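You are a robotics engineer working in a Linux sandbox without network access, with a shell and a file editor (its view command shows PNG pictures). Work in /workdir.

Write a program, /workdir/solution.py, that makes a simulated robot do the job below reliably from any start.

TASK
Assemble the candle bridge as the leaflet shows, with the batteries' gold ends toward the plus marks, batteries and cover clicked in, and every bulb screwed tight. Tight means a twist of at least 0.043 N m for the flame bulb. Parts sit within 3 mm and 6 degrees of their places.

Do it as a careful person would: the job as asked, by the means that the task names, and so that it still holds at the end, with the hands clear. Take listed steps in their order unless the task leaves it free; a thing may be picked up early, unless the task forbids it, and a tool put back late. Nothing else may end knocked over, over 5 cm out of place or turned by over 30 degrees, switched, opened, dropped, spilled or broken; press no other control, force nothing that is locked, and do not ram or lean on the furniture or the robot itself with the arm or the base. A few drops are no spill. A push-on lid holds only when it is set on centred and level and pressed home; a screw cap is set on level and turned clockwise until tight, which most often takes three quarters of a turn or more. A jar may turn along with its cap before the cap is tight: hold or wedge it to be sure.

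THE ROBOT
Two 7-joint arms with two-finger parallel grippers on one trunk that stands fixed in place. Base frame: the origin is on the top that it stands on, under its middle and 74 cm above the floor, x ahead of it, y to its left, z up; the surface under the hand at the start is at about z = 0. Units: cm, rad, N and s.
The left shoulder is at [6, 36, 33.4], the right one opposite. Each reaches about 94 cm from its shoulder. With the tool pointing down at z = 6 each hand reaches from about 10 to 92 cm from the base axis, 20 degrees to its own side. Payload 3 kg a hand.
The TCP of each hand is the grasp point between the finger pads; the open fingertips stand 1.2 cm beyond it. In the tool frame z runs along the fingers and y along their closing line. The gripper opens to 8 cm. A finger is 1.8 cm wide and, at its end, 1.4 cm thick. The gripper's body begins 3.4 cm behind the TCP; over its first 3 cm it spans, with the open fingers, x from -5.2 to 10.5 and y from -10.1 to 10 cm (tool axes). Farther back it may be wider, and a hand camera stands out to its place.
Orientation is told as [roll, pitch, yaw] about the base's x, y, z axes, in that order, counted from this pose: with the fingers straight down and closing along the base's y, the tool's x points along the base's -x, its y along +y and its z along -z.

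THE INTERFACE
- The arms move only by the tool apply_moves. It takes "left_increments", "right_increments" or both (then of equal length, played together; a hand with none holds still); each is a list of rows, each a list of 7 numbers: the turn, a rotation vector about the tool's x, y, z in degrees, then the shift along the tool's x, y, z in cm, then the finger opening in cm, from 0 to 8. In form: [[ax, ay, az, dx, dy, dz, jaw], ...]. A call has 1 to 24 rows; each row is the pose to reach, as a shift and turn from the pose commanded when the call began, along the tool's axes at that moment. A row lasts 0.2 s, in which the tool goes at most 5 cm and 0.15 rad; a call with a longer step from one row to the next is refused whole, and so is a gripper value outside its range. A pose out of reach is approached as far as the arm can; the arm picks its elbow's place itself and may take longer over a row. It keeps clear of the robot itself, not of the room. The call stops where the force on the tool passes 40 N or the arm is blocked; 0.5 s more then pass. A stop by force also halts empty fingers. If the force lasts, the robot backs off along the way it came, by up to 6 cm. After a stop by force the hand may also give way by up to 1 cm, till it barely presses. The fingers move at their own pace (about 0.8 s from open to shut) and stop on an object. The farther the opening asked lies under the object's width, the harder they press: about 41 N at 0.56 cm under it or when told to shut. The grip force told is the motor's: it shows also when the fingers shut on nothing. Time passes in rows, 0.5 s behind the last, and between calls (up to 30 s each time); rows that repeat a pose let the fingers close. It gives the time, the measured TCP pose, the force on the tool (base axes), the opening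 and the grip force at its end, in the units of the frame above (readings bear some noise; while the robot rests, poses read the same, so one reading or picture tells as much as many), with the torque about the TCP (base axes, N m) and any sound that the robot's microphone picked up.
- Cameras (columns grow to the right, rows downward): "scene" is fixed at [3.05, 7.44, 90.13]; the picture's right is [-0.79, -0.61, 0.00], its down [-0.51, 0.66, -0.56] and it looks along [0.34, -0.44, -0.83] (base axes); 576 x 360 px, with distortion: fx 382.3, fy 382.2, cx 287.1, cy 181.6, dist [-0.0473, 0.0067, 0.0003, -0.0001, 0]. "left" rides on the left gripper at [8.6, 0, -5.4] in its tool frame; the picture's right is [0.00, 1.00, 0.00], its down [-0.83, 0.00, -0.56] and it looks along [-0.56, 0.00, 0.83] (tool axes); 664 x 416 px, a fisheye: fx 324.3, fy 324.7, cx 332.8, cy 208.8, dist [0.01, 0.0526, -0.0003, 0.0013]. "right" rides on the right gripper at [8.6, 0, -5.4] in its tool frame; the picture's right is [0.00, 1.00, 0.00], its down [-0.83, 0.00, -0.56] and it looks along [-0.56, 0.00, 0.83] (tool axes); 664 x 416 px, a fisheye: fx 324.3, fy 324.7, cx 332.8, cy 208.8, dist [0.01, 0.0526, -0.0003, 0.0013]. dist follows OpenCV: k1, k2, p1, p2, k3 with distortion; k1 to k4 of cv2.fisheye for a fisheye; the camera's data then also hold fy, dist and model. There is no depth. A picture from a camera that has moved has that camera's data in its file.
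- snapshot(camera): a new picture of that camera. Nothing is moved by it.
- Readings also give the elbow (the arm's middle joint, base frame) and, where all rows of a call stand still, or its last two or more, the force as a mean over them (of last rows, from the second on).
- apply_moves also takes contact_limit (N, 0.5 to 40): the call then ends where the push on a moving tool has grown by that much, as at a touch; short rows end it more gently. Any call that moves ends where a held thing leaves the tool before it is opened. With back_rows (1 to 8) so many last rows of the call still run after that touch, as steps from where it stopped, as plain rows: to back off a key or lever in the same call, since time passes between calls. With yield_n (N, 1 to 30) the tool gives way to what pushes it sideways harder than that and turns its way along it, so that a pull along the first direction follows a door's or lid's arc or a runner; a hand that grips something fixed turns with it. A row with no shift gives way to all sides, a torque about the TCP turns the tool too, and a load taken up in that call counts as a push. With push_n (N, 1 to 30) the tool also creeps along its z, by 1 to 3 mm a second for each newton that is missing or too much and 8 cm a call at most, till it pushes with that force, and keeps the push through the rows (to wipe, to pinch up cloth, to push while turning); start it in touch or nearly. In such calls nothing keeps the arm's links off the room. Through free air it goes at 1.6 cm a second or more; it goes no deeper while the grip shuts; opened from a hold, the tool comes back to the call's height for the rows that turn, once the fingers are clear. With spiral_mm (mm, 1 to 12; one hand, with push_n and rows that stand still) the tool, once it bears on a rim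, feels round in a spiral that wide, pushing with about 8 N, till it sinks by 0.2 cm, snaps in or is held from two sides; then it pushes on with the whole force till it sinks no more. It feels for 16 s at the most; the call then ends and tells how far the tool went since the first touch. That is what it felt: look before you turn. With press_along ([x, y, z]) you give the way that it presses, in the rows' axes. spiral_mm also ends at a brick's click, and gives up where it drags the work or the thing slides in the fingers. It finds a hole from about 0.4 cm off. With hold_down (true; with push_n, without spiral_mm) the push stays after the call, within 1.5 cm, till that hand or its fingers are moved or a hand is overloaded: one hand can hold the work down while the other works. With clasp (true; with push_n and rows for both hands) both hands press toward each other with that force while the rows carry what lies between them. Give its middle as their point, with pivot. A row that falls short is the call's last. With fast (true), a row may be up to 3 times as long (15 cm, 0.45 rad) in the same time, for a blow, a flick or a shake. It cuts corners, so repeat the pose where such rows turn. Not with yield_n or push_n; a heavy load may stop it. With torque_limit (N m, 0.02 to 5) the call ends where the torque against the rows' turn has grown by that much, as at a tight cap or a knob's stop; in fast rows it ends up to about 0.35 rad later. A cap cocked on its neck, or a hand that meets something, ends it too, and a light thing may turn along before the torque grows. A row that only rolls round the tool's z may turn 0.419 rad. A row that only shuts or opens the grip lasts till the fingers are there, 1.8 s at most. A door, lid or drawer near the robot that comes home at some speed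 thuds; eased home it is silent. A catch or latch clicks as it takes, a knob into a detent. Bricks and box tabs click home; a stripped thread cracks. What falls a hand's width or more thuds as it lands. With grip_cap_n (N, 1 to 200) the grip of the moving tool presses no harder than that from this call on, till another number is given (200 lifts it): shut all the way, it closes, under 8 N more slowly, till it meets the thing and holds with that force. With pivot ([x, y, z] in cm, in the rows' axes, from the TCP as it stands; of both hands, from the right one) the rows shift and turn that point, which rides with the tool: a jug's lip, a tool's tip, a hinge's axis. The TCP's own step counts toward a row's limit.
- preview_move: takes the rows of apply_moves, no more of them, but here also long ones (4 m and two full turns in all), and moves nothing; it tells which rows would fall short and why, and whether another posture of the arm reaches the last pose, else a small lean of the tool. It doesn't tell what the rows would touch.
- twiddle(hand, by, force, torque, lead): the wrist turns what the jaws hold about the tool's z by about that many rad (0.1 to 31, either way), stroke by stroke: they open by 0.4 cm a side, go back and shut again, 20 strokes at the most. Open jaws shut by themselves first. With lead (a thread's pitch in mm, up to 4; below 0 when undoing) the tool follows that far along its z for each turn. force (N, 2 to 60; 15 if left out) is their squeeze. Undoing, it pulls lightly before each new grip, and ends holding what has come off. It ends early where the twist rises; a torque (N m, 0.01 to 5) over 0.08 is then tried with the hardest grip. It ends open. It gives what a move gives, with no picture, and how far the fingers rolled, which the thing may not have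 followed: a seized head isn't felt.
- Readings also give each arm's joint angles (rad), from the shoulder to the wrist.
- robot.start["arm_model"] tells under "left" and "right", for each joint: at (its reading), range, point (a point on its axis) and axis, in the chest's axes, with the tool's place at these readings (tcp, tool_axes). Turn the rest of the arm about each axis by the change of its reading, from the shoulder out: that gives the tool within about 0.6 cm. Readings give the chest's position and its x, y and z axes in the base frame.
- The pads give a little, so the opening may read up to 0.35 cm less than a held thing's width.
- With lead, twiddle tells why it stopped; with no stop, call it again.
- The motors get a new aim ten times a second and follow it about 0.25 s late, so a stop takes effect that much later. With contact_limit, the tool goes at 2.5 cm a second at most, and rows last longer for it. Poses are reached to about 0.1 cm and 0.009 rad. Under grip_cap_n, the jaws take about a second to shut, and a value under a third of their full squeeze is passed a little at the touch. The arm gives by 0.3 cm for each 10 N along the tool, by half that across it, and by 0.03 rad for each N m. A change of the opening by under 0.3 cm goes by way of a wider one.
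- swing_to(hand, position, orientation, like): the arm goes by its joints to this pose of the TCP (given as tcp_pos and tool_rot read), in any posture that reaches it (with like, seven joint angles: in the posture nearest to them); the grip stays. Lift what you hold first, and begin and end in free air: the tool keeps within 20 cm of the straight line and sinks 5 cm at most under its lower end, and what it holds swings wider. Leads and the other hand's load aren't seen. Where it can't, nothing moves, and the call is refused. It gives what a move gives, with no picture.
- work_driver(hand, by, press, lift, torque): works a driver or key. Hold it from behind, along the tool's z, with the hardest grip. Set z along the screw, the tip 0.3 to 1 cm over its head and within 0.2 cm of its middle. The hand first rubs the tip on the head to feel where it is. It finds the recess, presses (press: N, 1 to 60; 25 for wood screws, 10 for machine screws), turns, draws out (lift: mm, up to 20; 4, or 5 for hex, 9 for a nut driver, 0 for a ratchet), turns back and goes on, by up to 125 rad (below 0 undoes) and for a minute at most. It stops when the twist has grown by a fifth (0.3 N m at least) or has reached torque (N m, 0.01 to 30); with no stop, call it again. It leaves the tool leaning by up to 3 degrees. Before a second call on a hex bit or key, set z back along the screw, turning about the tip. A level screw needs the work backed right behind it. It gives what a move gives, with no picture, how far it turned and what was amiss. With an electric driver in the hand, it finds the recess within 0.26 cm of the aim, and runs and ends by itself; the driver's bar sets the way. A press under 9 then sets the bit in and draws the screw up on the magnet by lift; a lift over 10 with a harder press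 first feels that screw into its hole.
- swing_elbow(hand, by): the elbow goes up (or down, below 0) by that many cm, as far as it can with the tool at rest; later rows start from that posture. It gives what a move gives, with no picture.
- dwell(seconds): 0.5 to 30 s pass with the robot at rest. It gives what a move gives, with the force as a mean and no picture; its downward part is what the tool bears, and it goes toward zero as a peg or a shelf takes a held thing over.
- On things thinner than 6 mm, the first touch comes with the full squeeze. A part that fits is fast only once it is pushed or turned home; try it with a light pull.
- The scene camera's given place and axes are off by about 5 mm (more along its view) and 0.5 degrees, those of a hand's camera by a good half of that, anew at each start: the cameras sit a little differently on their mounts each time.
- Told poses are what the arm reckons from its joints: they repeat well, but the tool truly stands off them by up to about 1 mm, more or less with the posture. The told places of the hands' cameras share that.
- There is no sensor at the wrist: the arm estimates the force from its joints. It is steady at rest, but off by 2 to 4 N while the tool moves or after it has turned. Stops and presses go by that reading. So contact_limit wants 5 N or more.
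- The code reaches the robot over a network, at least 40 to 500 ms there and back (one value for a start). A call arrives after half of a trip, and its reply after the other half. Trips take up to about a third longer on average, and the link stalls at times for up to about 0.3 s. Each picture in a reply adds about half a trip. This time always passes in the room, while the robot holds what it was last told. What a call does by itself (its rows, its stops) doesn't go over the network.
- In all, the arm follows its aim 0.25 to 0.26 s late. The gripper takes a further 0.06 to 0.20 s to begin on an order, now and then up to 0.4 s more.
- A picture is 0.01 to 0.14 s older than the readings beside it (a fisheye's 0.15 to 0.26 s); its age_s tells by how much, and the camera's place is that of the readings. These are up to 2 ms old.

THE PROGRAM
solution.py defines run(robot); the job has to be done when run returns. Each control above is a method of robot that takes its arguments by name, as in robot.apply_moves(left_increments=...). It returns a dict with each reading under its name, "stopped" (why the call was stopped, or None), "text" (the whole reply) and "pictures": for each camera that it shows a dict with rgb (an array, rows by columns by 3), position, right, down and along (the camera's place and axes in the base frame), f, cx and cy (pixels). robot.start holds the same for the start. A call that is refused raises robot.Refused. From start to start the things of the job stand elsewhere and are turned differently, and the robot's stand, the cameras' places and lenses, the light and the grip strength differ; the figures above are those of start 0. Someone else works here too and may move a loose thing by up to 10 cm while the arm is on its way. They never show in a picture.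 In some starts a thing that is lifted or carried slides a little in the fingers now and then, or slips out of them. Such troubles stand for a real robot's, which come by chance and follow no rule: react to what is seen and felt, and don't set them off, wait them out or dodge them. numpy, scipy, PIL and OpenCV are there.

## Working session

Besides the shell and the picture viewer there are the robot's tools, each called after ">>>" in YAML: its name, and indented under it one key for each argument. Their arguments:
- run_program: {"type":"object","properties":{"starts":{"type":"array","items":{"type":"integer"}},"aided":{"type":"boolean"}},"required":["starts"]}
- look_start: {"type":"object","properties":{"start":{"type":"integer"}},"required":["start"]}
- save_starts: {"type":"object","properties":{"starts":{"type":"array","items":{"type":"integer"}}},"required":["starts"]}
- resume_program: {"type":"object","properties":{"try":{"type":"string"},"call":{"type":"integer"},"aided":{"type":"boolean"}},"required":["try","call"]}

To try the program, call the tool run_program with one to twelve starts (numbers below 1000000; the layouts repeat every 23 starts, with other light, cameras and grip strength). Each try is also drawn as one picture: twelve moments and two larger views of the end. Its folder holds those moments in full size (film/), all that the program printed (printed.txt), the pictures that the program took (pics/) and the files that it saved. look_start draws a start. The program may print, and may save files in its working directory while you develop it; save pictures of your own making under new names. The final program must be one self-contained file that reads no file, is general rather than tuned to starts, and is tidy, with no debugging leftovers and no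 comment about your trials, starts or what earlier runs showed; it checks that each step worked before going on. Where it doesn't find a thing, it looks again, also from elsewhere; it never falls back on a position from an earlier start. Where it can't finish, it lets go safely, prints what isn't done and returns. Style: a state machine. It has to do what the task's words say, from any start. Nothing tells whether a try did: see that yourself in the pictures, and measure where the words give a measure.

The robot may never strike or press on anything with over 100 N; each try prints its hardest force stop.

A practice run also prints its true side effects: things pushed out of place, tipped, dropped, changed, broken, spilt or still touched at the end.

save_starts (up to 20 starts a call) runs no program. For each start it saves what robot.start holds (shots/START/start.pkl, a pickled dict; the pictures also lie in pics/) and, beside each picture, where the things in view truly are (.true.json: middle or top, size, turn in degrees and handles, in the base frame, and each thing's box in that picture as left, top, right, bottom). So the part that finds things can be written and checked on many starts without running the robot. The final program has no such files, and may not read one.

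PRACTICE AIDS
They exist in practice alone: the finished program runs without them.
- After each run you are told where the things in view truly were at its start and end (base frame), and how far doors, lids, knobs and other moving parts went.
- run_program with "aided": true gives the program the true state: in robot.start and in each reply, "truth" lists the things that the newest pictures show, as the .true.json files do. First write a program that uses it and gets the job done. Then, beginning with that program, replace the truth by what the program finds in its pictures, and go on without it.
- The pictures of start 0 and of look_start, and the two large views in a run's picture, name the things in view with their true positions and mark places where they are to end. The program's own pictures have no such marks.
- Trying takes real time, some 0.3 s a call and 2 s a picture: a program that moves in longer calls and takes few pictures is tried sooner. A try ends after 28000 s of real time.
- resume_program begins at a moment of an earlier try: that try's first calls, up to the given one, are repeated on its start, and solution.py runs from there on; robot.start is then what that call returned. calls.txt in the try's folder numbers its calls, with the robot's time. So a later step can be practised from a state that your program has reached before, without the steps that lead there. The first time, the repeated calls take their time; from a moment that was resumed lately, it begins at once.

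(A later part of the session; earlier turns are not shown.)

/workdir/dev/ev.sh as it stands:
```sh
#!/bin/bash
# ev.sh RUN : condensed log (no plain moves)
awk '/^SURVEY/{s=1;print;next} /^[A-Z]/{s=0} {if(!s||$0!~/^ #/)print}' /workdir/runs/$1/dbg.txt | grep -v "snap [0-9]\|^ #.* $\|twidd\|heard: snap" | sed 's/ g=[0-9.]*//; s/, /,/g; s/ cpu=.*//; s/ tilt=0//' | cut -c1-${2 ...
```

```bash
cd /workdir; echo "== 114"; dev/ev.sh 027_start114 140 | sed -n '/battery at +3/,$p' | head -32; echo "== 106"; grep -B8 -A1 "TROUBLE.*40 N" runs/027_start106/dbg.txt | cut -c1-170 | head -12;  echo "== 108"; grep -B9 -A3 "TROUBLE.*40 N" runs/027_start108/dbg.txt | cut -c1-170 | head -14
```

```text
== 114
LOOK battery at +3 cm
   battery ev=0.14 p=[14.78,-49.45,1.29] ax=[-0.66,0.75,0.0]  
CHOOSE battery at +3 cm
SURVEY battery at +3 cm
   bridge agree=0.76 p=[33.27,-28.51,0.02] err=[-0.03,-0.01,0.02] yaw=-90.0/-90.0
   battery ev=0.00 p=[29.67,-31.31,2.62] ax=[0.0,-1.0,0.0]  
CHOOSE battery at +3 cm
   right cost=4.3 battery at [14.8,-49.5,1.3] grip=18 ASIDE
LOOK battery at +3 cm
   battery ev=0.14 p=[14.8,-49.45,1.29] ax=[-0.67,0.75,0.0]  
CHOOSE battery at +3 cm
SURVEY battery at +3 cm
 swing_to REFUSED : it found no way there; nothing moved [15.0,-65.3,78.4] [-0.79,-1.14,-0.17,2.27,-0.63,0.82,0.31]
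   bridge agree=0.76 p=[33.26,-28.52,0.01] err=[-0.04,-0.02,0.01] yaw=-90.0/-90.0
   battery ev=0.00 p=[29.66,-31.32,2.61] ax=[0.0,-1.0,0.0]  
CHOOSE battery at +3 cm
   right cost=4.4 battery at [14.7,-49.5,1.3] grip=18 ASIDE
LOOK battery at +3 cm
   battery ev=0.14 p=[14.79,-49.47,1.29] ax=[-0.66,0.75,0.0]  
CHOOSE battery at +3 cm
SURVEY battery at +3 cm
   bridge agree=0.77 p=[33.28,-28.52,0.08] err=[-0.02,-0.02,0.08] yaw=-90.0/-90.0
   battery ev=0.00 p=[29.68,-31.31,2.68] ax=[-0.0,-1.0,0.0]  
CHOOSE battery at +3 cm
   right cost=4.3 battery at [14.8,-49.5,1.3] grip=18 ASIDE
LOOK battery at +3 cm
   battery ev=0.14 p=[14.77,-49.44,1.29] ax=[-0.66,0.75,0.0]  
CHOOSE battery at +3 cm
SURVEY battery at +3 cm
 swing_to REFUSED : it found no way there; nothing moved [14.1,-64.2,79.0] [-0.95,-1.14,-0.08,2.28,-0.64,0.82,0.31]
 swing_to REFUSED : it found no way there; nothing moved [14.1,-64.2,79.0] [-0.95,-1.14,-0.08,2.28,-0.64,0.82,0.31]
   bridge agree=0.74 p=[33.26,-28.5,0.06] err=[-0.04,-0.0,0.06] yaw=-90.0/-90.0
== 106
 #46 swing l t=78 p=[46.7, -8.97, 30.04] r=[0.0, 0.25, -0.16] F=[-0.7, 0.9, -2.2] o=2.49 g=20.3 [0.7, 0.3, 0.1, 1.7, 0.1, 1.3, 0.6] 
 #47 swing l t=80 p=[28.29, -4.11, 18.73] r=[0.27, 0.25, -1.56] F=[-3.0, 0.8, -1.7] o=2.49 g=20.0 [1.3, 0.0, -0.1, 2.4, -0.5, 0.9, -0.1] 
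 #48 swing l t=82 p=[28.38, -4.09, 11.17] r=[0.27, 0.25, -1.55] F=[-2.6, 2.0, 0.1] o=2.49 g=20.3 [1.3, 0.2, -0.2, 2.4, -0.5, 0.7, -0.0] 
ALIGN battery at -3 cm cpu=17/275
 #50 snap 11 
   held d=[0.02, 0.01, -0.12] rot=[0.0, 0.02, 0.0] ev=0.08 ag=0.79 
   bridge agree=0.77 p=[31.92, -8.71, 0.06] err=[0.02, 0.09, 0.06] tilt=0 yaw=-93.3/-93.0
 #51 apply l t=84 p=[28.36, -4.09, 6.43] r=[0.27, 0.26, -1.55] F=[-3.5, 2.9, -1.6] o=2.49 g=20.1  
  TROUBLE stopped in row 2 (left hand): the force on the tool passed its limit at 40 N (the readings are from after the stop); the commanded pose is now the measured one
RECOVER battery at -3 cm cpu=18/279
== 108
   bridge agree=0.66 p=[26.86, -29.57, -0.01] err=[-0.04, -0.07, -0.01] tilt=0 yaw=97.2/98.0
 #158 apply r t=241 p=[30.86, -32.12, 8.33] r=[0.0, 0.0, -1.45] F=[2.7, 0.0, -0.6] o=3.99 g=22.5  
 #160 snap 38 
   held d=[-0.01, -0.03, -0.06] rot=[0.01, -0.01, -0.0] ev=0.74 ag=0.84 
   bridge agree=0.55 p=[26.83, -29.56, -0.02] err=[-0.07, -0.06, -0.02] tilt=0 yaw=97.4/98.0
 #161 apply r t=243 p=[30.8, -32.24, 8.15] r=[0.02, 0.01, -1.44] F=[1.0, -1.1, -0.3] o=3.99 g=22.5  
INSERT cover at +0 cm cpu=40/293
 #162 apply* r t=245 p=[30.76, -32.23, 6.61] r=[0.02, 0.01, -1.44] F=[2.6, 1.0, -0.6] o=3.99 g=22.1  
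 #163 apply* r t=246 p=[30.71, -31.92, 5.01] r=[-0.01, 0.08, -1.46] F=[3.6, -7.6, 1.9] o=4.1 g=27.4  
  TROUBLE stopped in row 3 (right hand): the force on the tool passed its limit at 40 N (the readings are from after the stop); the commanded pose is now the measured one
RECOVER cover at +0 cm cpu=40/293
 #164 dwell r t=247 p=[30.66, -32.01, 5.05] r=[-0.01, 0.08, -1.45] F=[-1.7, -2.4, -2.1] o=4.03 g=23.0  ['stopped (right hand): the force on the tool passed its limit at 4
 #165 apply r t=248 p=[30.6, -31.93, 11.51] r=[-0.01, 0.06, -1.46] F=[-1.5, -2.4, -3.8] o=4.01 g=23.5  
```

```bash
cd /workdir; f(){ sed 's/ g=[0-9.]*//; s/, /,/g; s/ cpu=.*//; s/ tilt=0//; s/stopped.*limit at/STOP/' | grep -v "snap [0-9]\|TROUBLE" | cut -c1-${1:-150}; }; grep -m1 -B16 "TROUBLE.*40 N" runs/027_start104/dbg.txt | f; echo; grep -B16 "TROUBLE.*40 N" runs/027_start104/dbg.txt | tail -9 | f; echo "== 108"; grep -B16 "TROUBLE.*40 N" runs/027_start108/dbg.txt | grep swing | f; sed -n '/^RECOVER cover/,/^PRESS/p' runs/027_start108/dbg.txt | f | tail -22;  tail -3 runs/027_start108/calls.txt | cut -c1-200
```

```text
 #237 swing r t=375 p=[24.03,-2.72,20.1] r=[-0.19,-0.27,1.71] F=[-1.9,-0.8,-3.7] o=3.97 [-0.6,0.2,1.8,2.5,2.5,-0.5,-3.1] 
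 #238 swing r t=376 p=[20.65,-7.63,17.35] r=[-0.2,-0.09,1.71] F=[-0.4,-0.8,-3.7] o=3.97 [-0.5,0.1,1.9,2.6,2.6,-0.5,-3.0] 
 #239 swing r t=378 p=[19.22,-15.59,12.75] r=[-0.02,-0.04,1.83] F=[-1.8,0.0,-2.9] o=3.97 [-0.6,0.2,1.7,2.8,2.6,-0.4,-3.3] 
 #240 swing r t=378 p=[20.79,-20.04,11.34] r=[-0.01,-0.0,1.77] F=[-0.9,-1.4,-4.5] o=3.97 [-0.6,0.2,1.7,2.8,2.5,-0.4,-3.3] 
ALIGN cover at +0 cm
   held d=[-0.04,-0.0,0.02] rot=[-0.01,0.0,-0.0] ev=0.82 ag=0.89 
   bridge agree=0.61 p=[24.92,-22.38,0.04] err=[0.02,0.02,0.04] yaw=-79.1/-79.0
 #243 apply r t=381 p=[20.87,-20.04,8.35] r=[-0.01,-0.0,1.76] F=[-2.0,-0.8,-2.5] o=3.97  
   held d=[-0.05,0.0,0.02] rot=[-0.01,-0.0,0.0] ev=0.83 ag=0.88 
   bridge agree=0.58 p=[24.93,-22.38,0.02] err=[0.03,0.02,0.02] yaw=-79.1/-79.0
 #246 apply r t=383 p=[20.85,-20.07,8.37] r=[-0.01,-0.0,1.76] F=[-1.5,0.0,-3.6] o=3.97  
INSERT cover at +0 cm
 #247 apply* r t=385 p=[20.8,-20.0,6.71] r=[-0.0,0.0,1.76] F=[-0.8,-0.3,0.1] o=3.97  
 #248 apply* r t=386 p=[20.82,-20.09,6.33] r=[-0.01,0.01,1.76] F=[0.5,0.3,-0.9] o=3.97  

 #261 apply r t=412 p=[20.81,-20.12,8.39] r=[-0.0,0.0,1.76] F=[1.0,-1.0,-1.5] o=3.97  
   held d=[-0.04,-0.01,0.04] rot=[-0.0,-0.0,-0.0] ev=0.82 ag=0.88 
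   bridge agree=0.66 p=[24.98,-22.43,0.01] err=[-0.02,0.07,0.01] yaw=-79.1/-79.0
 #264 apply r t=415 p=[20.9,-20.11,8.33] r=[-0.0,0.0,1.76] F=[-0.9,-0.6,-0.4] o=3.97  
INSERT cover at +0 cm
 #265 apply* r t=417 p=[20.9,-20.12,6.79] r=[-0.0,0.0,1.76] F=[0.9,0.1,-0.6] o=3.97  
 #266 apply* r t=418 p=[20.87,-20.0,5.67] r=[-0.01,0.02,1.77] F=[-0.6,0.8,-1.7] o=3.97  
== 108
 swing_to REFUSED : it found no way there; nothing moved [56.0,-40.5,23.2] [-1.02,0.02,1.16,2.48,1.7,-0.16,-0.72]
 #153 swing r t=235 p=[63.53,-42.71,35.7] r=[0.47,-0.76,-0.7] F=[2.8,-0.7,0.1] o=3.99 [-0.9,-0.1,0.9,2.4,1.3,-0.0,-0.7] 
 #154 swing r t=236 p=[55.94,-40.46,23.25] r=[0.5,-0.43,-1.01] F=[2.4,-1.3,-0.1] o=3.99 [-0.8,0.0,1.0,2.5,1.6,-0.1,-0.7] 
 #155 swing r t=238 p=[30.79,-32.15,11.24] r=[0.01,0.0,-1.44] F=[2.7,-0.9,-1.8] o=3.99 [-1.1,0.4,1.5,2.7,2.3,-0.5,-0.6] 
 swing_to REFUSED : it found no way there; nothing moved [48.9,-20.7,23.1] [0.92,-0.02,-0.96,2.67,-1.4,-0.44,-2.0]
 #171 swing r t=262 p=[55.56,-21.49,31.52] r=[-0.77,0.56,2.56] F=[-5.0,0.3,-0.6] o=4.01 [0.6,-0.1,-0.5,2.7,-0.9,-0.4,-1.8] 
 #172 swing r t=263 p=[48.96,-20.8,23.1] r=[-0.29,0.65,-2.91] F=[-5.3,0.7,0.7] o=4.01 [0.8,-0.0,-0.8,2.7,-1.4,-0.4,-2.0] 
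 #173 swing r t=267 p=[33.99,-34.14,14.72] r=[0.09,0.08,-1.56] F=[-5.7,-1.4,2.3] o=4.01 [1.5,0.2,-1.7,2.7,-2.5,-0.5,-2.3] 
 #174 swing r t=268 p=[30.79,-32.14,13.23] r=[0.0,0.0,-1.44] F=[-4.0,-1.5,1.9] o=4.01 [1.5,0.3,-1.6,2.7,-2.6,-0.5,-2.3] 
ALIGN cover at +0 cm
   held d=[-0.02,0.04,-0.03] rot=[-0.01,0.0,-0.0] ev=0.24 ag=0.39 
   bridge agree=0.59 p=[26.61,-29.5,0.01] err=[0.01,-0.0,0.01] yaw=99.3/100.0
 #177 apply r t=271 p=[30.72,-31.95,8.36] r=[-0.02,-0.01,-1.41] F=[-3.9,-2.4,3.7] o=4.01  
   held d=[-0.01,0.03,-0.03] rot=[-0.01,-0.0,0.0] ev=0.23 ag=0.34 
   bridge agree=0.58 p=[26.59,-29.51,-0.01] err=[-0.01,-0.01,-0.01] yaw=99.3/100.0
 #180 apply r t=273 p=[30.55,-31.92,8.2] r=[-0.02,-0.01,-1.41] F=[-4.6,-2.2,1.5] o=4.01  
INSERT cover at +0 cm
 #181 apply* r t=275 p=[30.59,-31.96,6.63] r=[-0.02,-0.01,-1.41] F=[0.2,1.2,0.6] o=4.0  
 #182 apply* r t=276 p=[30.58,-31.95,6.0] r=[-0.03,0.01,-1.4] F=[2.0,-2.8,3.8] o=4.0  
RELEASE cover at +0 cm
 #183 apply r t=278 p=[30.57,-31.95,5.98] r=[-0.03,0.01,-1.4] F=[1.8,0.2,-2.5] o=4.6  
 #184 apply r t=279 p=[30.46,-31.81,12.81] r=[-0.02,-0.0,-1.41] F=[0.8,1.2,-2.2] o=4.6  
CHECK cover at +0 cm
   bridge agree=0.67 p=[26.39,-29.5,0.0] err=[-0.01,-0.0,0.0] yaw=98.9/99.0
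   cover ev=0.94 p=[29.91,-28.89,2.95] ax=[0.01,-0.01,1.0]  off=[-0.04,0.06,0.2]
PRESS cover at +0 cm
363 634.4 s apply_moves
364 640.4 s apply_moves
365 641.5 s apply_moves
```

```bash
cd /workdir; wc -l src/*; cat dev/mk.sh
```

```text
  129 src/a_head.py
  121 src/b_kin.py
   31 src/c2_hand.py
  143 src/c_shapes.py
  281 src/d_view.py
  142 src/e_find.py
   63 src/f_table.py
  116 src/g_scene.py
  346 src/h_plan.py
  112 src/i_hand.py
  408 src/j_job.py
 1892 total
#!/bin/bash
# mk.sh final | mk.sh ['python line'] [experiment file]
cd /workdir; cat src/a_head.py src/b_kin.py src/c_shapes.py src/c2_hand.py src/[d-z]_*.py > solution.py
if [ "$1" != final ]; then cat dev/dbg.py >> solution.py; [ -n "$2" ] && cat dev/$2 >> solution.py; [ -n "$1" ] && echo "$1" >> solution.py; fi; python3 -m py_compile solution.py && wc -l solution.py
```

```bash
cd /workdir; cat src/a_head.py src/b_kin.py src/c_shapes.py src/c2_hand.py
```

```text
"""Assembles the candle bridge: batteries, cover, drip rings, sleeves and bulbs, in the leaflet's order.

All lengths are in cm and all places in the base frame, unless a name or a comment says otherwise.
"""
import contextlib
import enum
import functools
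import itertools
from collections import namedtuple

import cv2
import numpy as np
from scipy import ndimage
from scipy.spatial import ConvexHull
from scipy.spatial.transform import Rotation

HANDS = ("left", "right")
UP = np.array([0.0, 0.0, 1.0])
TOOL_DOWN = np.diag([-1.0, 1.0, -1.0])


# ---------------------------------------------------------------- geometry

def vec(*values):
    return np.array(values, float)


def dot(a, b):
    return np.einsum("...i,...i", a, b)


def norm(v):
    return np.sqrt(dot(v, v))


def cross(a, b):
    return a[..., [1, 2, 0]] * b[..., [2, 0, 1]] - a[..., [2, 0, 1]] * b[..., [1, 2, 0]]


def unit(v):
    return v / (norm(v)[..., None] + 1e-12)


def wrap(angle):
    return (angle + np.pi) % (2 * np.pi) - np.pi


def turn(axis, angle):
    """Rotation matrices about one unit axis, for one angle or an array of them."""
    k = cross(np.eye(3), axis)
    angle = np.asarray(angle, float)[..., None, None]
    return np.eye(3) + np.sin(angle) * k + (1 - np.cos(angle)) * (k @ k)


def from_rotvec(v):
    return Rotation.from_rotvec(v).as_matrix()


def to_rotvec(R):
    return Rotation.from_matrix(R).as_rotvec()


def tool_axes(yaw, pitch=0.0, roll=0.0):
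    """The tool's axes; a pitch below zero leans the hand toward its camera's side."""
    return turn(UP, yaw) @ turn(vec(0, 1, 0), pitch) @ turn(vec(1, 0, 0), roll) @ TOOL_DOWN


class Pose(namedtuple("Pose", "p R")):
    """A place and axes."""

    def apply(self, points):
        return np.asarray(points, float) @ self.R.T + self.p

    def local(self, points):
        return (np.asarray(points, float) - self.p) @ self.R

    def times(self, other):
        return Pose(self.apply(other.p), self.R @ other.R)

    def inverse(self):
        return Pose(-self.p @ self.R, self.R.T)

    def shifted(self, by):
        return Pose(self.p + by, self.R)

    def raised(self, by):
        return self.shifted(by * UP)

    def backed(self, by):
        return self.shifted(-by * self.R[:, 2])

    def rolled(self, by):
        return Pose(self.p, self.R @ turn(UP, by))

    def at_height(self, z):
        return self.raised(z - self.p[2])

    def nudged(self, step):
        """Shifted by step[:3] and turned about its own origin by step[3:], in the outer axes."""
        return Pose(self.p + step[:3], from_rotvec(step[3:]) @ self.R)

    def toward(self, other, share):
        return Pose(self.p + share * (other.p - self.p), self.R @ from_rotvec(share * to_rotvec(self.R.T @ other.R)))

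    def gap(self, other):
        """Distance and angle to another pose."""
        return norm(other.p - self.p), norm(to_rotvec(self.R.T @ other.R))


def level_pose(x, y, z, yaw):
    return Pose(vec(x, y, z), turn(UP, yaw))


def line(poses, step=3.0):
    """Poses at short steps along the straight lines through the given ones, without the first."""
    between = []
    for a, b in zip(poses, poses[1:]):
        distance, angle = a.gap(b)
        count = int(max(distance / step, angle / 0.135)) + 1
        between += [a.toward(b, (i + 1) / count) for i in range(count)]
    return between


def stacked(poses):
    return np.array([pose.p for pose in poses]), np.array([pose.R for pose in poses])


def heading(direction):
    return np.arctan2(direction[1], direction[0])


# ---------------------------------------------------------------- arm kinematics

def angle_about(axis, a, b):
    """The turn about an axis that takes the direction of a to that of b."""
    return np.arctan2(dot(cross(a, b), axis), dot(a, b) - dot(a, axis) * dot(b, axis))


def two_turns(first, second, a, b, sign):
    """Angles for which turn(first) @ turn(second) takes a to b; the two axes are at right angles."""
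    normal = cross(first, second)
    along_first, along_second = dot(b, first), dot(a, second)
    rest = dot(a, a) - along_first ** 2 - along_second ** 2
    middle = (along_first[..., None] * first + along_second[..., None] * second
              + sign * np.sqrt(np.maximum(rest, 0))[..., None] * normal)
    return angle_about(first, middle, b), angle_about(second, a, middle), rest >= 0


def rotate(R, v):
    return np.einsum("...ij,...j->...i", R, v)


class Arm:
    """Forward and inverse kinematics of one arm, from the model that the robot tells."""

    def __init__(self, model, chest):
        self.at = np.array(model["at"])
        self.low, self.high = np.array(model["range"]).T
        self.points = chest.apply(model["point"])
        self.axes = unit(np.array(model["axis"]) @ chest.R.T)
        u, _, vt = np.linalg.svd(chest.R @ np.array(model["tool_axes"]).T)
        self.tool = Pose(chest.apply(model["tcp"]), u @ vt)
        self.shoulder = self.points[0]

    def joints(self, q):
        """Places and axes of the seven joints, and the tool's place and axes, for postures q."""
        R = np.broadcast_to(np.eye(3), q.shape[:-1] + (3, 3))
        t = np.zeros(q.shape[:-1] + (3,))
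        places, axes = [], []
        for i in range(7):
            places.append(rotate(R, self.points[i]) + t)
            axes.append(rotate(R, self.axes[i]))
            R = R @ turn(self.axes[i], q[..., i] - self.at[i])
            t = places[-1] - rotate(R, self.points[i])
        return np.stack(places, -2), np.stack(axes, -2), rotate(R, self.tool.p) + t, R @ self.tool.R

    def postures(self, p, R, last):
        """Postures [4 branches, ..., 7] that give the tool pose (p, R) with the last joint at `last`,
        and which of them exist."""
        w, c, shoulder, wrist = self.axes, self.points, self.shoulder, self.points[4]
        whole = R @ self.tool.R.T
        forearm = whole @ turn(w[6], self.at[6] - last)
        reach = p + rotate(whole, c[6] - self.tool.p) + rotate(forearm, wrist - c[6]) - shoulder
        a, b = wrist - c[3], shoulder - c[3]
        cosine = (a @ a + b @ b - dot(reach, reach)) / (2 * norm(a) * norm(b))
        folded = angle_about(w[3], a, b)
        d4 = folded - np.sign(folded) * np.arccos(np.clip(cosine, -1, 1))
        back = -rotate(np.swapaxes(forearm, -1, -2), reach)
        bent = rotate(turn(w[3], -d4), b) - a
        found, valid = [], []
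        for wrist_sign in (1, -1):
            d5, d6, exists = two_turns(w[4], w[5], back, bent, wrist_sign)
            upper = forearm @ turn(w[5], -d6) @ turn(w[4], -d5) @ turn(w[3], -d4)
            for shoulder_sign in (1, -1):
                d1, d2, _ = two_turns(w[0], w[1], np.broadcast_to(w[2], reach.shape), rotate(upper, w[2]), shoulder_sign)
                d3 = angle_about(w[2], w[1], rotate(turn(w[1], -d2) @ turn(w[0], -d1) @ upper, w[1]))
                q = self.at + np.stack([d1, d2, d3, d4, d5, d6, np.broadcast_to(last - self.at[6], d1.shape)], -1)
                middle = (self.low + self.high) / 2
                q = middle + wrap(q - middle)
                found.append(q)
                valid.append(exists & (np.abs(cosine) < 1))
        return np.array(found), np.array(valid)

    def strain(self, q, least=0.04):
        """How awkward the postures are; endless for those at a joint's end or with the elbow straight."""
        margin = np.minimum(np.minimum(q - self.low, self.high - q).min(-1), q[..., 3] - 0.55)
        cost = q ** 2 @ vec(0.03, 0, 0.25, 0, 0.25, 0, 0) + 6 * np.maximum(0.4 - margin, 0) ** 2
        return np.where(margin > least, cost, np.inf)

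    def choices(self, p, R):
        """Postures [pose, choice, 7] for the poses, and their strain."""
        q, exists = self.postures(p[:, None], R[:, None], np.linspace(self.low[6], self.high[6], 60)[1:-1])
        return np.hstack(q), np.hstack(np.where(exists, self.strain(q), np.inf))

    def easiest(self, p, R):
        q, strain = self.choices(p, R)
        return q[np.arange(len(p)), strain.argmin(1)], strain.min(1)

    def others(self, pose, count=4):
        """Yields the next easiest postures for a pose that differ clearly from the easiest and from each other."""
        (q,), (strain,) = self.choices(*stacked([pose]))
        for _ in range(count):
            strain[norm(q - q[strain.argmin()]) < 0.6] = np.inf
            if np.isfinite(strain.min()):
                yield q[strain.argmin()]

    def pose(self, q):
        return Pose(*self.joints(q)[2:])

    def follow(self, q, poses):
        """The postures that the arm takes along the poses, moving its joints as little as it can,
        and whether it gets through."""
        track, misses = [], []
        for pose in poses:
            for _ in range(2):
                places, axes, p, R = self.joints(q)
                gains = np.hstack([cross(axes, p - places) / 30, axes])
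                error = np.hstack([(pose.p - p) / 30, cross(R.T, pose.R.T).sum(0) / 2])
                q = q + gains @ np.linalg.solve(gains.T @ gains + 1e-4 * np.eye(6), error)
            track.append(q)
            misses.append(norm(error))
        return np.array(track), max(misses) < 0.03 and np.isfinite(self.strain(np.array(track))).all()

    def balls(self, q):
        """Middles and radii of balls that fill the arm from the elbow to the hand."""
        places, axes, p, R = self.joints(q)
        elbow, wrist, bulge = places[..., 3, :], places[..., 4, :], 6 * axes[..., 5, :]
        middles = [elbow, (elbow + wrist) / 2, wrist, wrist + bulge, wrist - bulge, p - 15 * R[..., 2], p - 22 * R[..., 2]]
        return np.stack(middles, -2), vec(8, 7, 6, 5, 5, 4.8, 5)



# ---------------------------------------------------------------- shapes

class Solid:
    """A convex body of one colour, with points along its edges and over its faces."""

    def __init__(self, corners, colour=None, spacing=0.5):
        corners = np.asarray(corners, float)
        hull = ConvexHull(corners)
        self.colour = colour
        self.corners = corners[hull.vertices]
        self.middle, self.half = (corners.min(0) + corners.max(0)) / 2, np.ptp(corners, axis=0) / 2
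        self.radius = norm(corners - self.middle).max()
        self.planes = np.unique(hull.equations.round(5) + 0.0, axis=0)
        normals = hull.equations[:, :3]
        edges = []
        for face, neighbours in enumerate(hull.neighbors):
            for other in neighbours[(neighbours > face) & (normals[neighbours] @ normals[face] < 0.9999)]:
                a, b = corners[np.intersect1d(hull.simplices[face], hull.simplices[other])]
                count = max(1, round(norm(b - a) / spacing))
                edges += [[a + (b - a) * (i + 0.5) / count, unit(b - a), normals[face], normals[other]]
                          for i in range(count)]
        self.edges = np.array(edges)
        triangles = corners[hull.simplices]
        areas = norm(cross(triangles[:, 1] - triangles[:, 0], triangles[:, 2] - triangles[:, 0])) / 2
        count = int(areas.sum() / spacing ** 2) + 1
        faces = np.searchsorted(np.cumsum(areas), (np.arange(count) + 0.5) * areas.sum() / count)
        shares = np.random.default_rng(0).dirichlet([1, 1, 1], count)
        self.skin = np.stack([np.einsum("nk,nkj->nj", shares, triangles[faces]), normals[faces]], 1)

    def distance(self, points):
        """How far the points lie outside, at the least; below zero inside."""
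        return (self.planes[:, :3] @ points.T + self.planes[:, 3:]).max(0)

    def hides(self, points, eye, margin):
        """Whether the body, grown by the margin, stands between each point and the eye."""
        rate = self.planes[:, :3] @ (eye - points).T + 1e-12
        crossing = (margin - self.planes[:, 3:] - self.planes[:, :3] @ points.T) / rate
        return np.where(rate < 0, crossing, 0).max(0) < np.where(rate > 0, crossing, 1).min(0)


def box(xs, ys, zs, colour=None, spacing=0.5):
    return Solid(list(itertools.product(xs, ys, zs)), colour, spacing)


def lathe(profile, colour=None, at=(0.0, 0.0), spacing=0.35, sides=24):
    """A round body along z, from pairs of height and radius."""
    angles = np.arange(sides) * 2 * np.pi / sides
    return Solid([[at[0] + r * np.cos(a), at[1] + r * np.sin(a), z] for z, r in profile for a in angles], colour, spacing)


def rod(radius, low, high, colour=None, **options):
    return lathe([(low, radius), (high, radius)], colour, **options)


def evenly(rows, count):
    """So many rows, with their points (the first entry of each) as far apart as can be."""
    chosen, gaps = [], np.full(len(rows), np.inf)
    for _ in range(count):
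        chosen.append(gaps.argmax())
        gaps = np.minimum(gaps, norm(rows[:, 0] - rows[chosen[-1], 0]))
    return rows[chosen]


class Kind:
    """The shape of a sort of thing, in its own frame; z is the axis of the round ones."""

    def __init__(self, name, solids, is_round=False):
        self.name, self.solids, self.is_round = name, solids, is_round
        self.corners = np.concatenate([solid.corners for solid in solids])
        self.radius = norm(self.corners).max()
        self.edges = np.concatenate([solid.edges for solid in solids])
        self.edge_colours = np.concatenate([[solid.colour or ""] * len(solid.edges) for solid in solids])
        self.skin = np.concatenate([solid.skin for solid in solids])
        self.hull = evenly(np.vstack([self.edges[:, 0], self.skin[:, 0]])[:, None], 150)[:, 0]
        self.probes = {}
        for colour in dict.fromkeys(solid.colour for solid in solids if solid.colour):
            skin = evenly(np.concatenate([solid.skin for solid in solids if solid.colour == colour]), 20)
            edges = evenly(self.edges[self.edge_colours == colour], 20)
            self.probes[colour] = skin[:, 0] - 0.2 * skin[:, 1], edges[:, 0] + 0.9 * unit(edges[:, 2] + edges[:, 3])


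def in_line(rays, middle, radius):
    """Whether unit rays from the origin pass through a ball."""
    return (rays @ middle) ** 2 > middle @ middle - radius ** 2


class Thing:
    """One thing of a kind, at a pose."""

    def __init__(self, kind, pose):
        self.kind, self.pose = kind, pose
        self.set_aside = 0

    @property
    def axis(self):
        return self.pose.R[:, 2]

    @property
    def foot(self):
        return self.pose.apply(self.kind.corners)[:, 2].min()

    def distance(self, points, within=4.0):
        """Distance of the points from the thing, told only up to `within`."""
        local = self.pose.R.T @ (points - self.pose.p).T
        result = np.full(len(points), within, float)
        for solid in self.kind.solids:
            near = np.flatnonzero((np.abs(local - solid.middle[:, None]) < solid.half[:, None] + within).all(0))
            result[near] = np.minimum(result[near], solid.distance(local[:, near].T))
        return result

    def hides(self, points, eye, margin=0.0):
        points, eye = self.pose.local(points), self.pose.local(eye)
        rays, hidden = unit(points - eye), np.zeros(len(points), bool)
        for solid in self.kind.solids:
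            near = in_line(rays, solid.middle - eye, solid.radius + margin)
            if near.any():
                hidden[near] |= solid.hides(points[near], eye, margin)
        return hidden


# The bridge's frame: x toward the plus marks, y from the battery box toward the posts, z up from the table.
POSTS = [vec(x, 3.5, 14.8 - 2.2 * abs(x) / 6) for x in (-12, 12, -6, 6, 0)]
POST_LENGTH = 7.0
BOX_Y = -3.6

BRIDGE = Kind("bridge", [
    box((-5.75, 5.75), (BOX_Y - 1.62, BOX_Y + 1.62), (1.2, 2.12), "black"),
    box((-16, 16), (-6.5, 6.5), (0, 1.2), "white", 0.8),
    *[box((x - 0.15, x + 0.15), (BOX_Y - 1.28, BOX_Y + 1.28), (2.12, 3.0), "black") for x in (-5.63, 0, 5.63)],
    *[box((x - 3, x + 3), (1, 6), (1.2, top - POST_LENGTH), "white", 0.8) for x, _, top in POSTS],
    *[rod(0.73, top - POST_LENGTH, top - 1.2, at=(x, y), spacing=0.7, sides=16) for x, y, top in POSTS],
    *[rod(0.73, top - 1.2, top, "gold", at=(x, y), spacing=0.5, sides=16) for x, y, top in POSTS],
    *[rod(0.46, top - 0.02, top + 0.02, at=(x, y), sides=12) for x, y, top in POSTS]])
BATTERY = Kind("battery", [rod(1.29, 0.96, 2.39, "gold"), rod(1.29, -2.39, 0.96, "green")], True)
COVER = Kind("cover", [box((-6.2, 6.2), (-2, 2), (-1.55, 1.55), "blue"),
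                       box((-6.0, 6.0), (-0.42, 0.42), (1.5, 1.58), "gold")])
RING = Kind("drip ring", [lathe([(-0.54, 1.89), (-0.44, 2.0), (0.44, 2.0), (0.54, 1.89)], "gold", sides=28),
                          rod(0.84, -0.55, 0.55)], True)
SLEEVE = Kind("sleeve", [rod(1.14, -2.88, 2.88, "red"), rod(0.82, -2.9, 2.9)], True)
BULB = Kind("bulb", [lathe([(-1.78, 0.46), (-0.72, 1.0), (0.35, 1.0), (1.55, 0.585), (2.6, 0.12)], "amber", spacing=0.3),
                     lathe([(-2.6, 0.2), (-2.35, 0.455), (-1.78, 0.455)], spacing=0.2, sides=16)], True)

# One finger, with the face of its pad at y = 0.
FINGER = [box((-0.9, 0.9), (0, 1.45), (-0.55, 1.2)),
          Solid([[x, y, z] for x in (-1.0, 1.0) for y, z in ((0.9, -0.5), (1.55, -0.5), (1.5, -2.1), (2.07, -2.0))]),
          Solid([[x, y, z] for x in (-1.05, 1.05) for y, z in ((0.8, -2.0), (2.07, -2.0), (0.8, -3.4), (2.72, -3.4))])]
# The straight edges of its dark pad that the hand's camera sees: start, end and the way out of the pad.
PAD_EDGES = np.array([[(0.884, 0.2, 0.918), (0.884, 0.7, 0.918), (0, 0, 1)],
                      [(0.884, 0.95, 0.8), (0.884, 0.95, -0.4), (0, 1, 0)],
                      [(0.7, 0.812, -0.625), (-0.6, 0.812, -0.625), (0, 1, 0)],
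                      [(-0.796, 0.15, -0.625), (-0.796, 0.6, -0.625), (-1, 0, 0)]])
# The gripper's body: the slab with its thicker middle and shoulder, a block at its back, and the camera on its bar.
PALM = [box((-1.87, 1.87), (-10.1, 10.1), (-10.3, -3.4), spacing=0.8),
        Solid([[a * x, b * y, z] for a in (1, -1) for b in (1, -1)
               for x, y, z in ((1.87, 5.5, -4), (2.7, 3, -4), (1.87, 6.2, -10.3), (3.15, 3, -10.3))], spacing=0.9),
        box((-2.6, 2.6), (3, 8), (-10.3, -7.9), spacing=0.8),
        box((-5.2, -2.7), (-1.7, 1.7), (-8, -4.4), spacing=0.9),
        box((7.3, 10.6), (-1.5, 1.5), (-8, -4.4), spacing=0.9), box((2.7, 7.3), (-0.6, 0.6), (-10.3, -6.5), spacing=1.2)]


def outside(solids):
    """Points all over the solids."""
    return np.concatenate([points for solid in solids for points in (solid.corners, solid.edges[:, 0], solid.skin[:, 0])])


PALM_POINTS = evenly(outside(PALM)[:, None], 700)[:, 0]
FINGER_POINTS = np.vstack([FINGER[0].corners, evenly(outside(FINGER)[:, None], 70)[:, 0]])


def finger_points(opening):
    points = FINGER_POINTS + vec(0, opening / 2, 0)
    return np.vstack([points, points * vec(1, -1, 1)])
```

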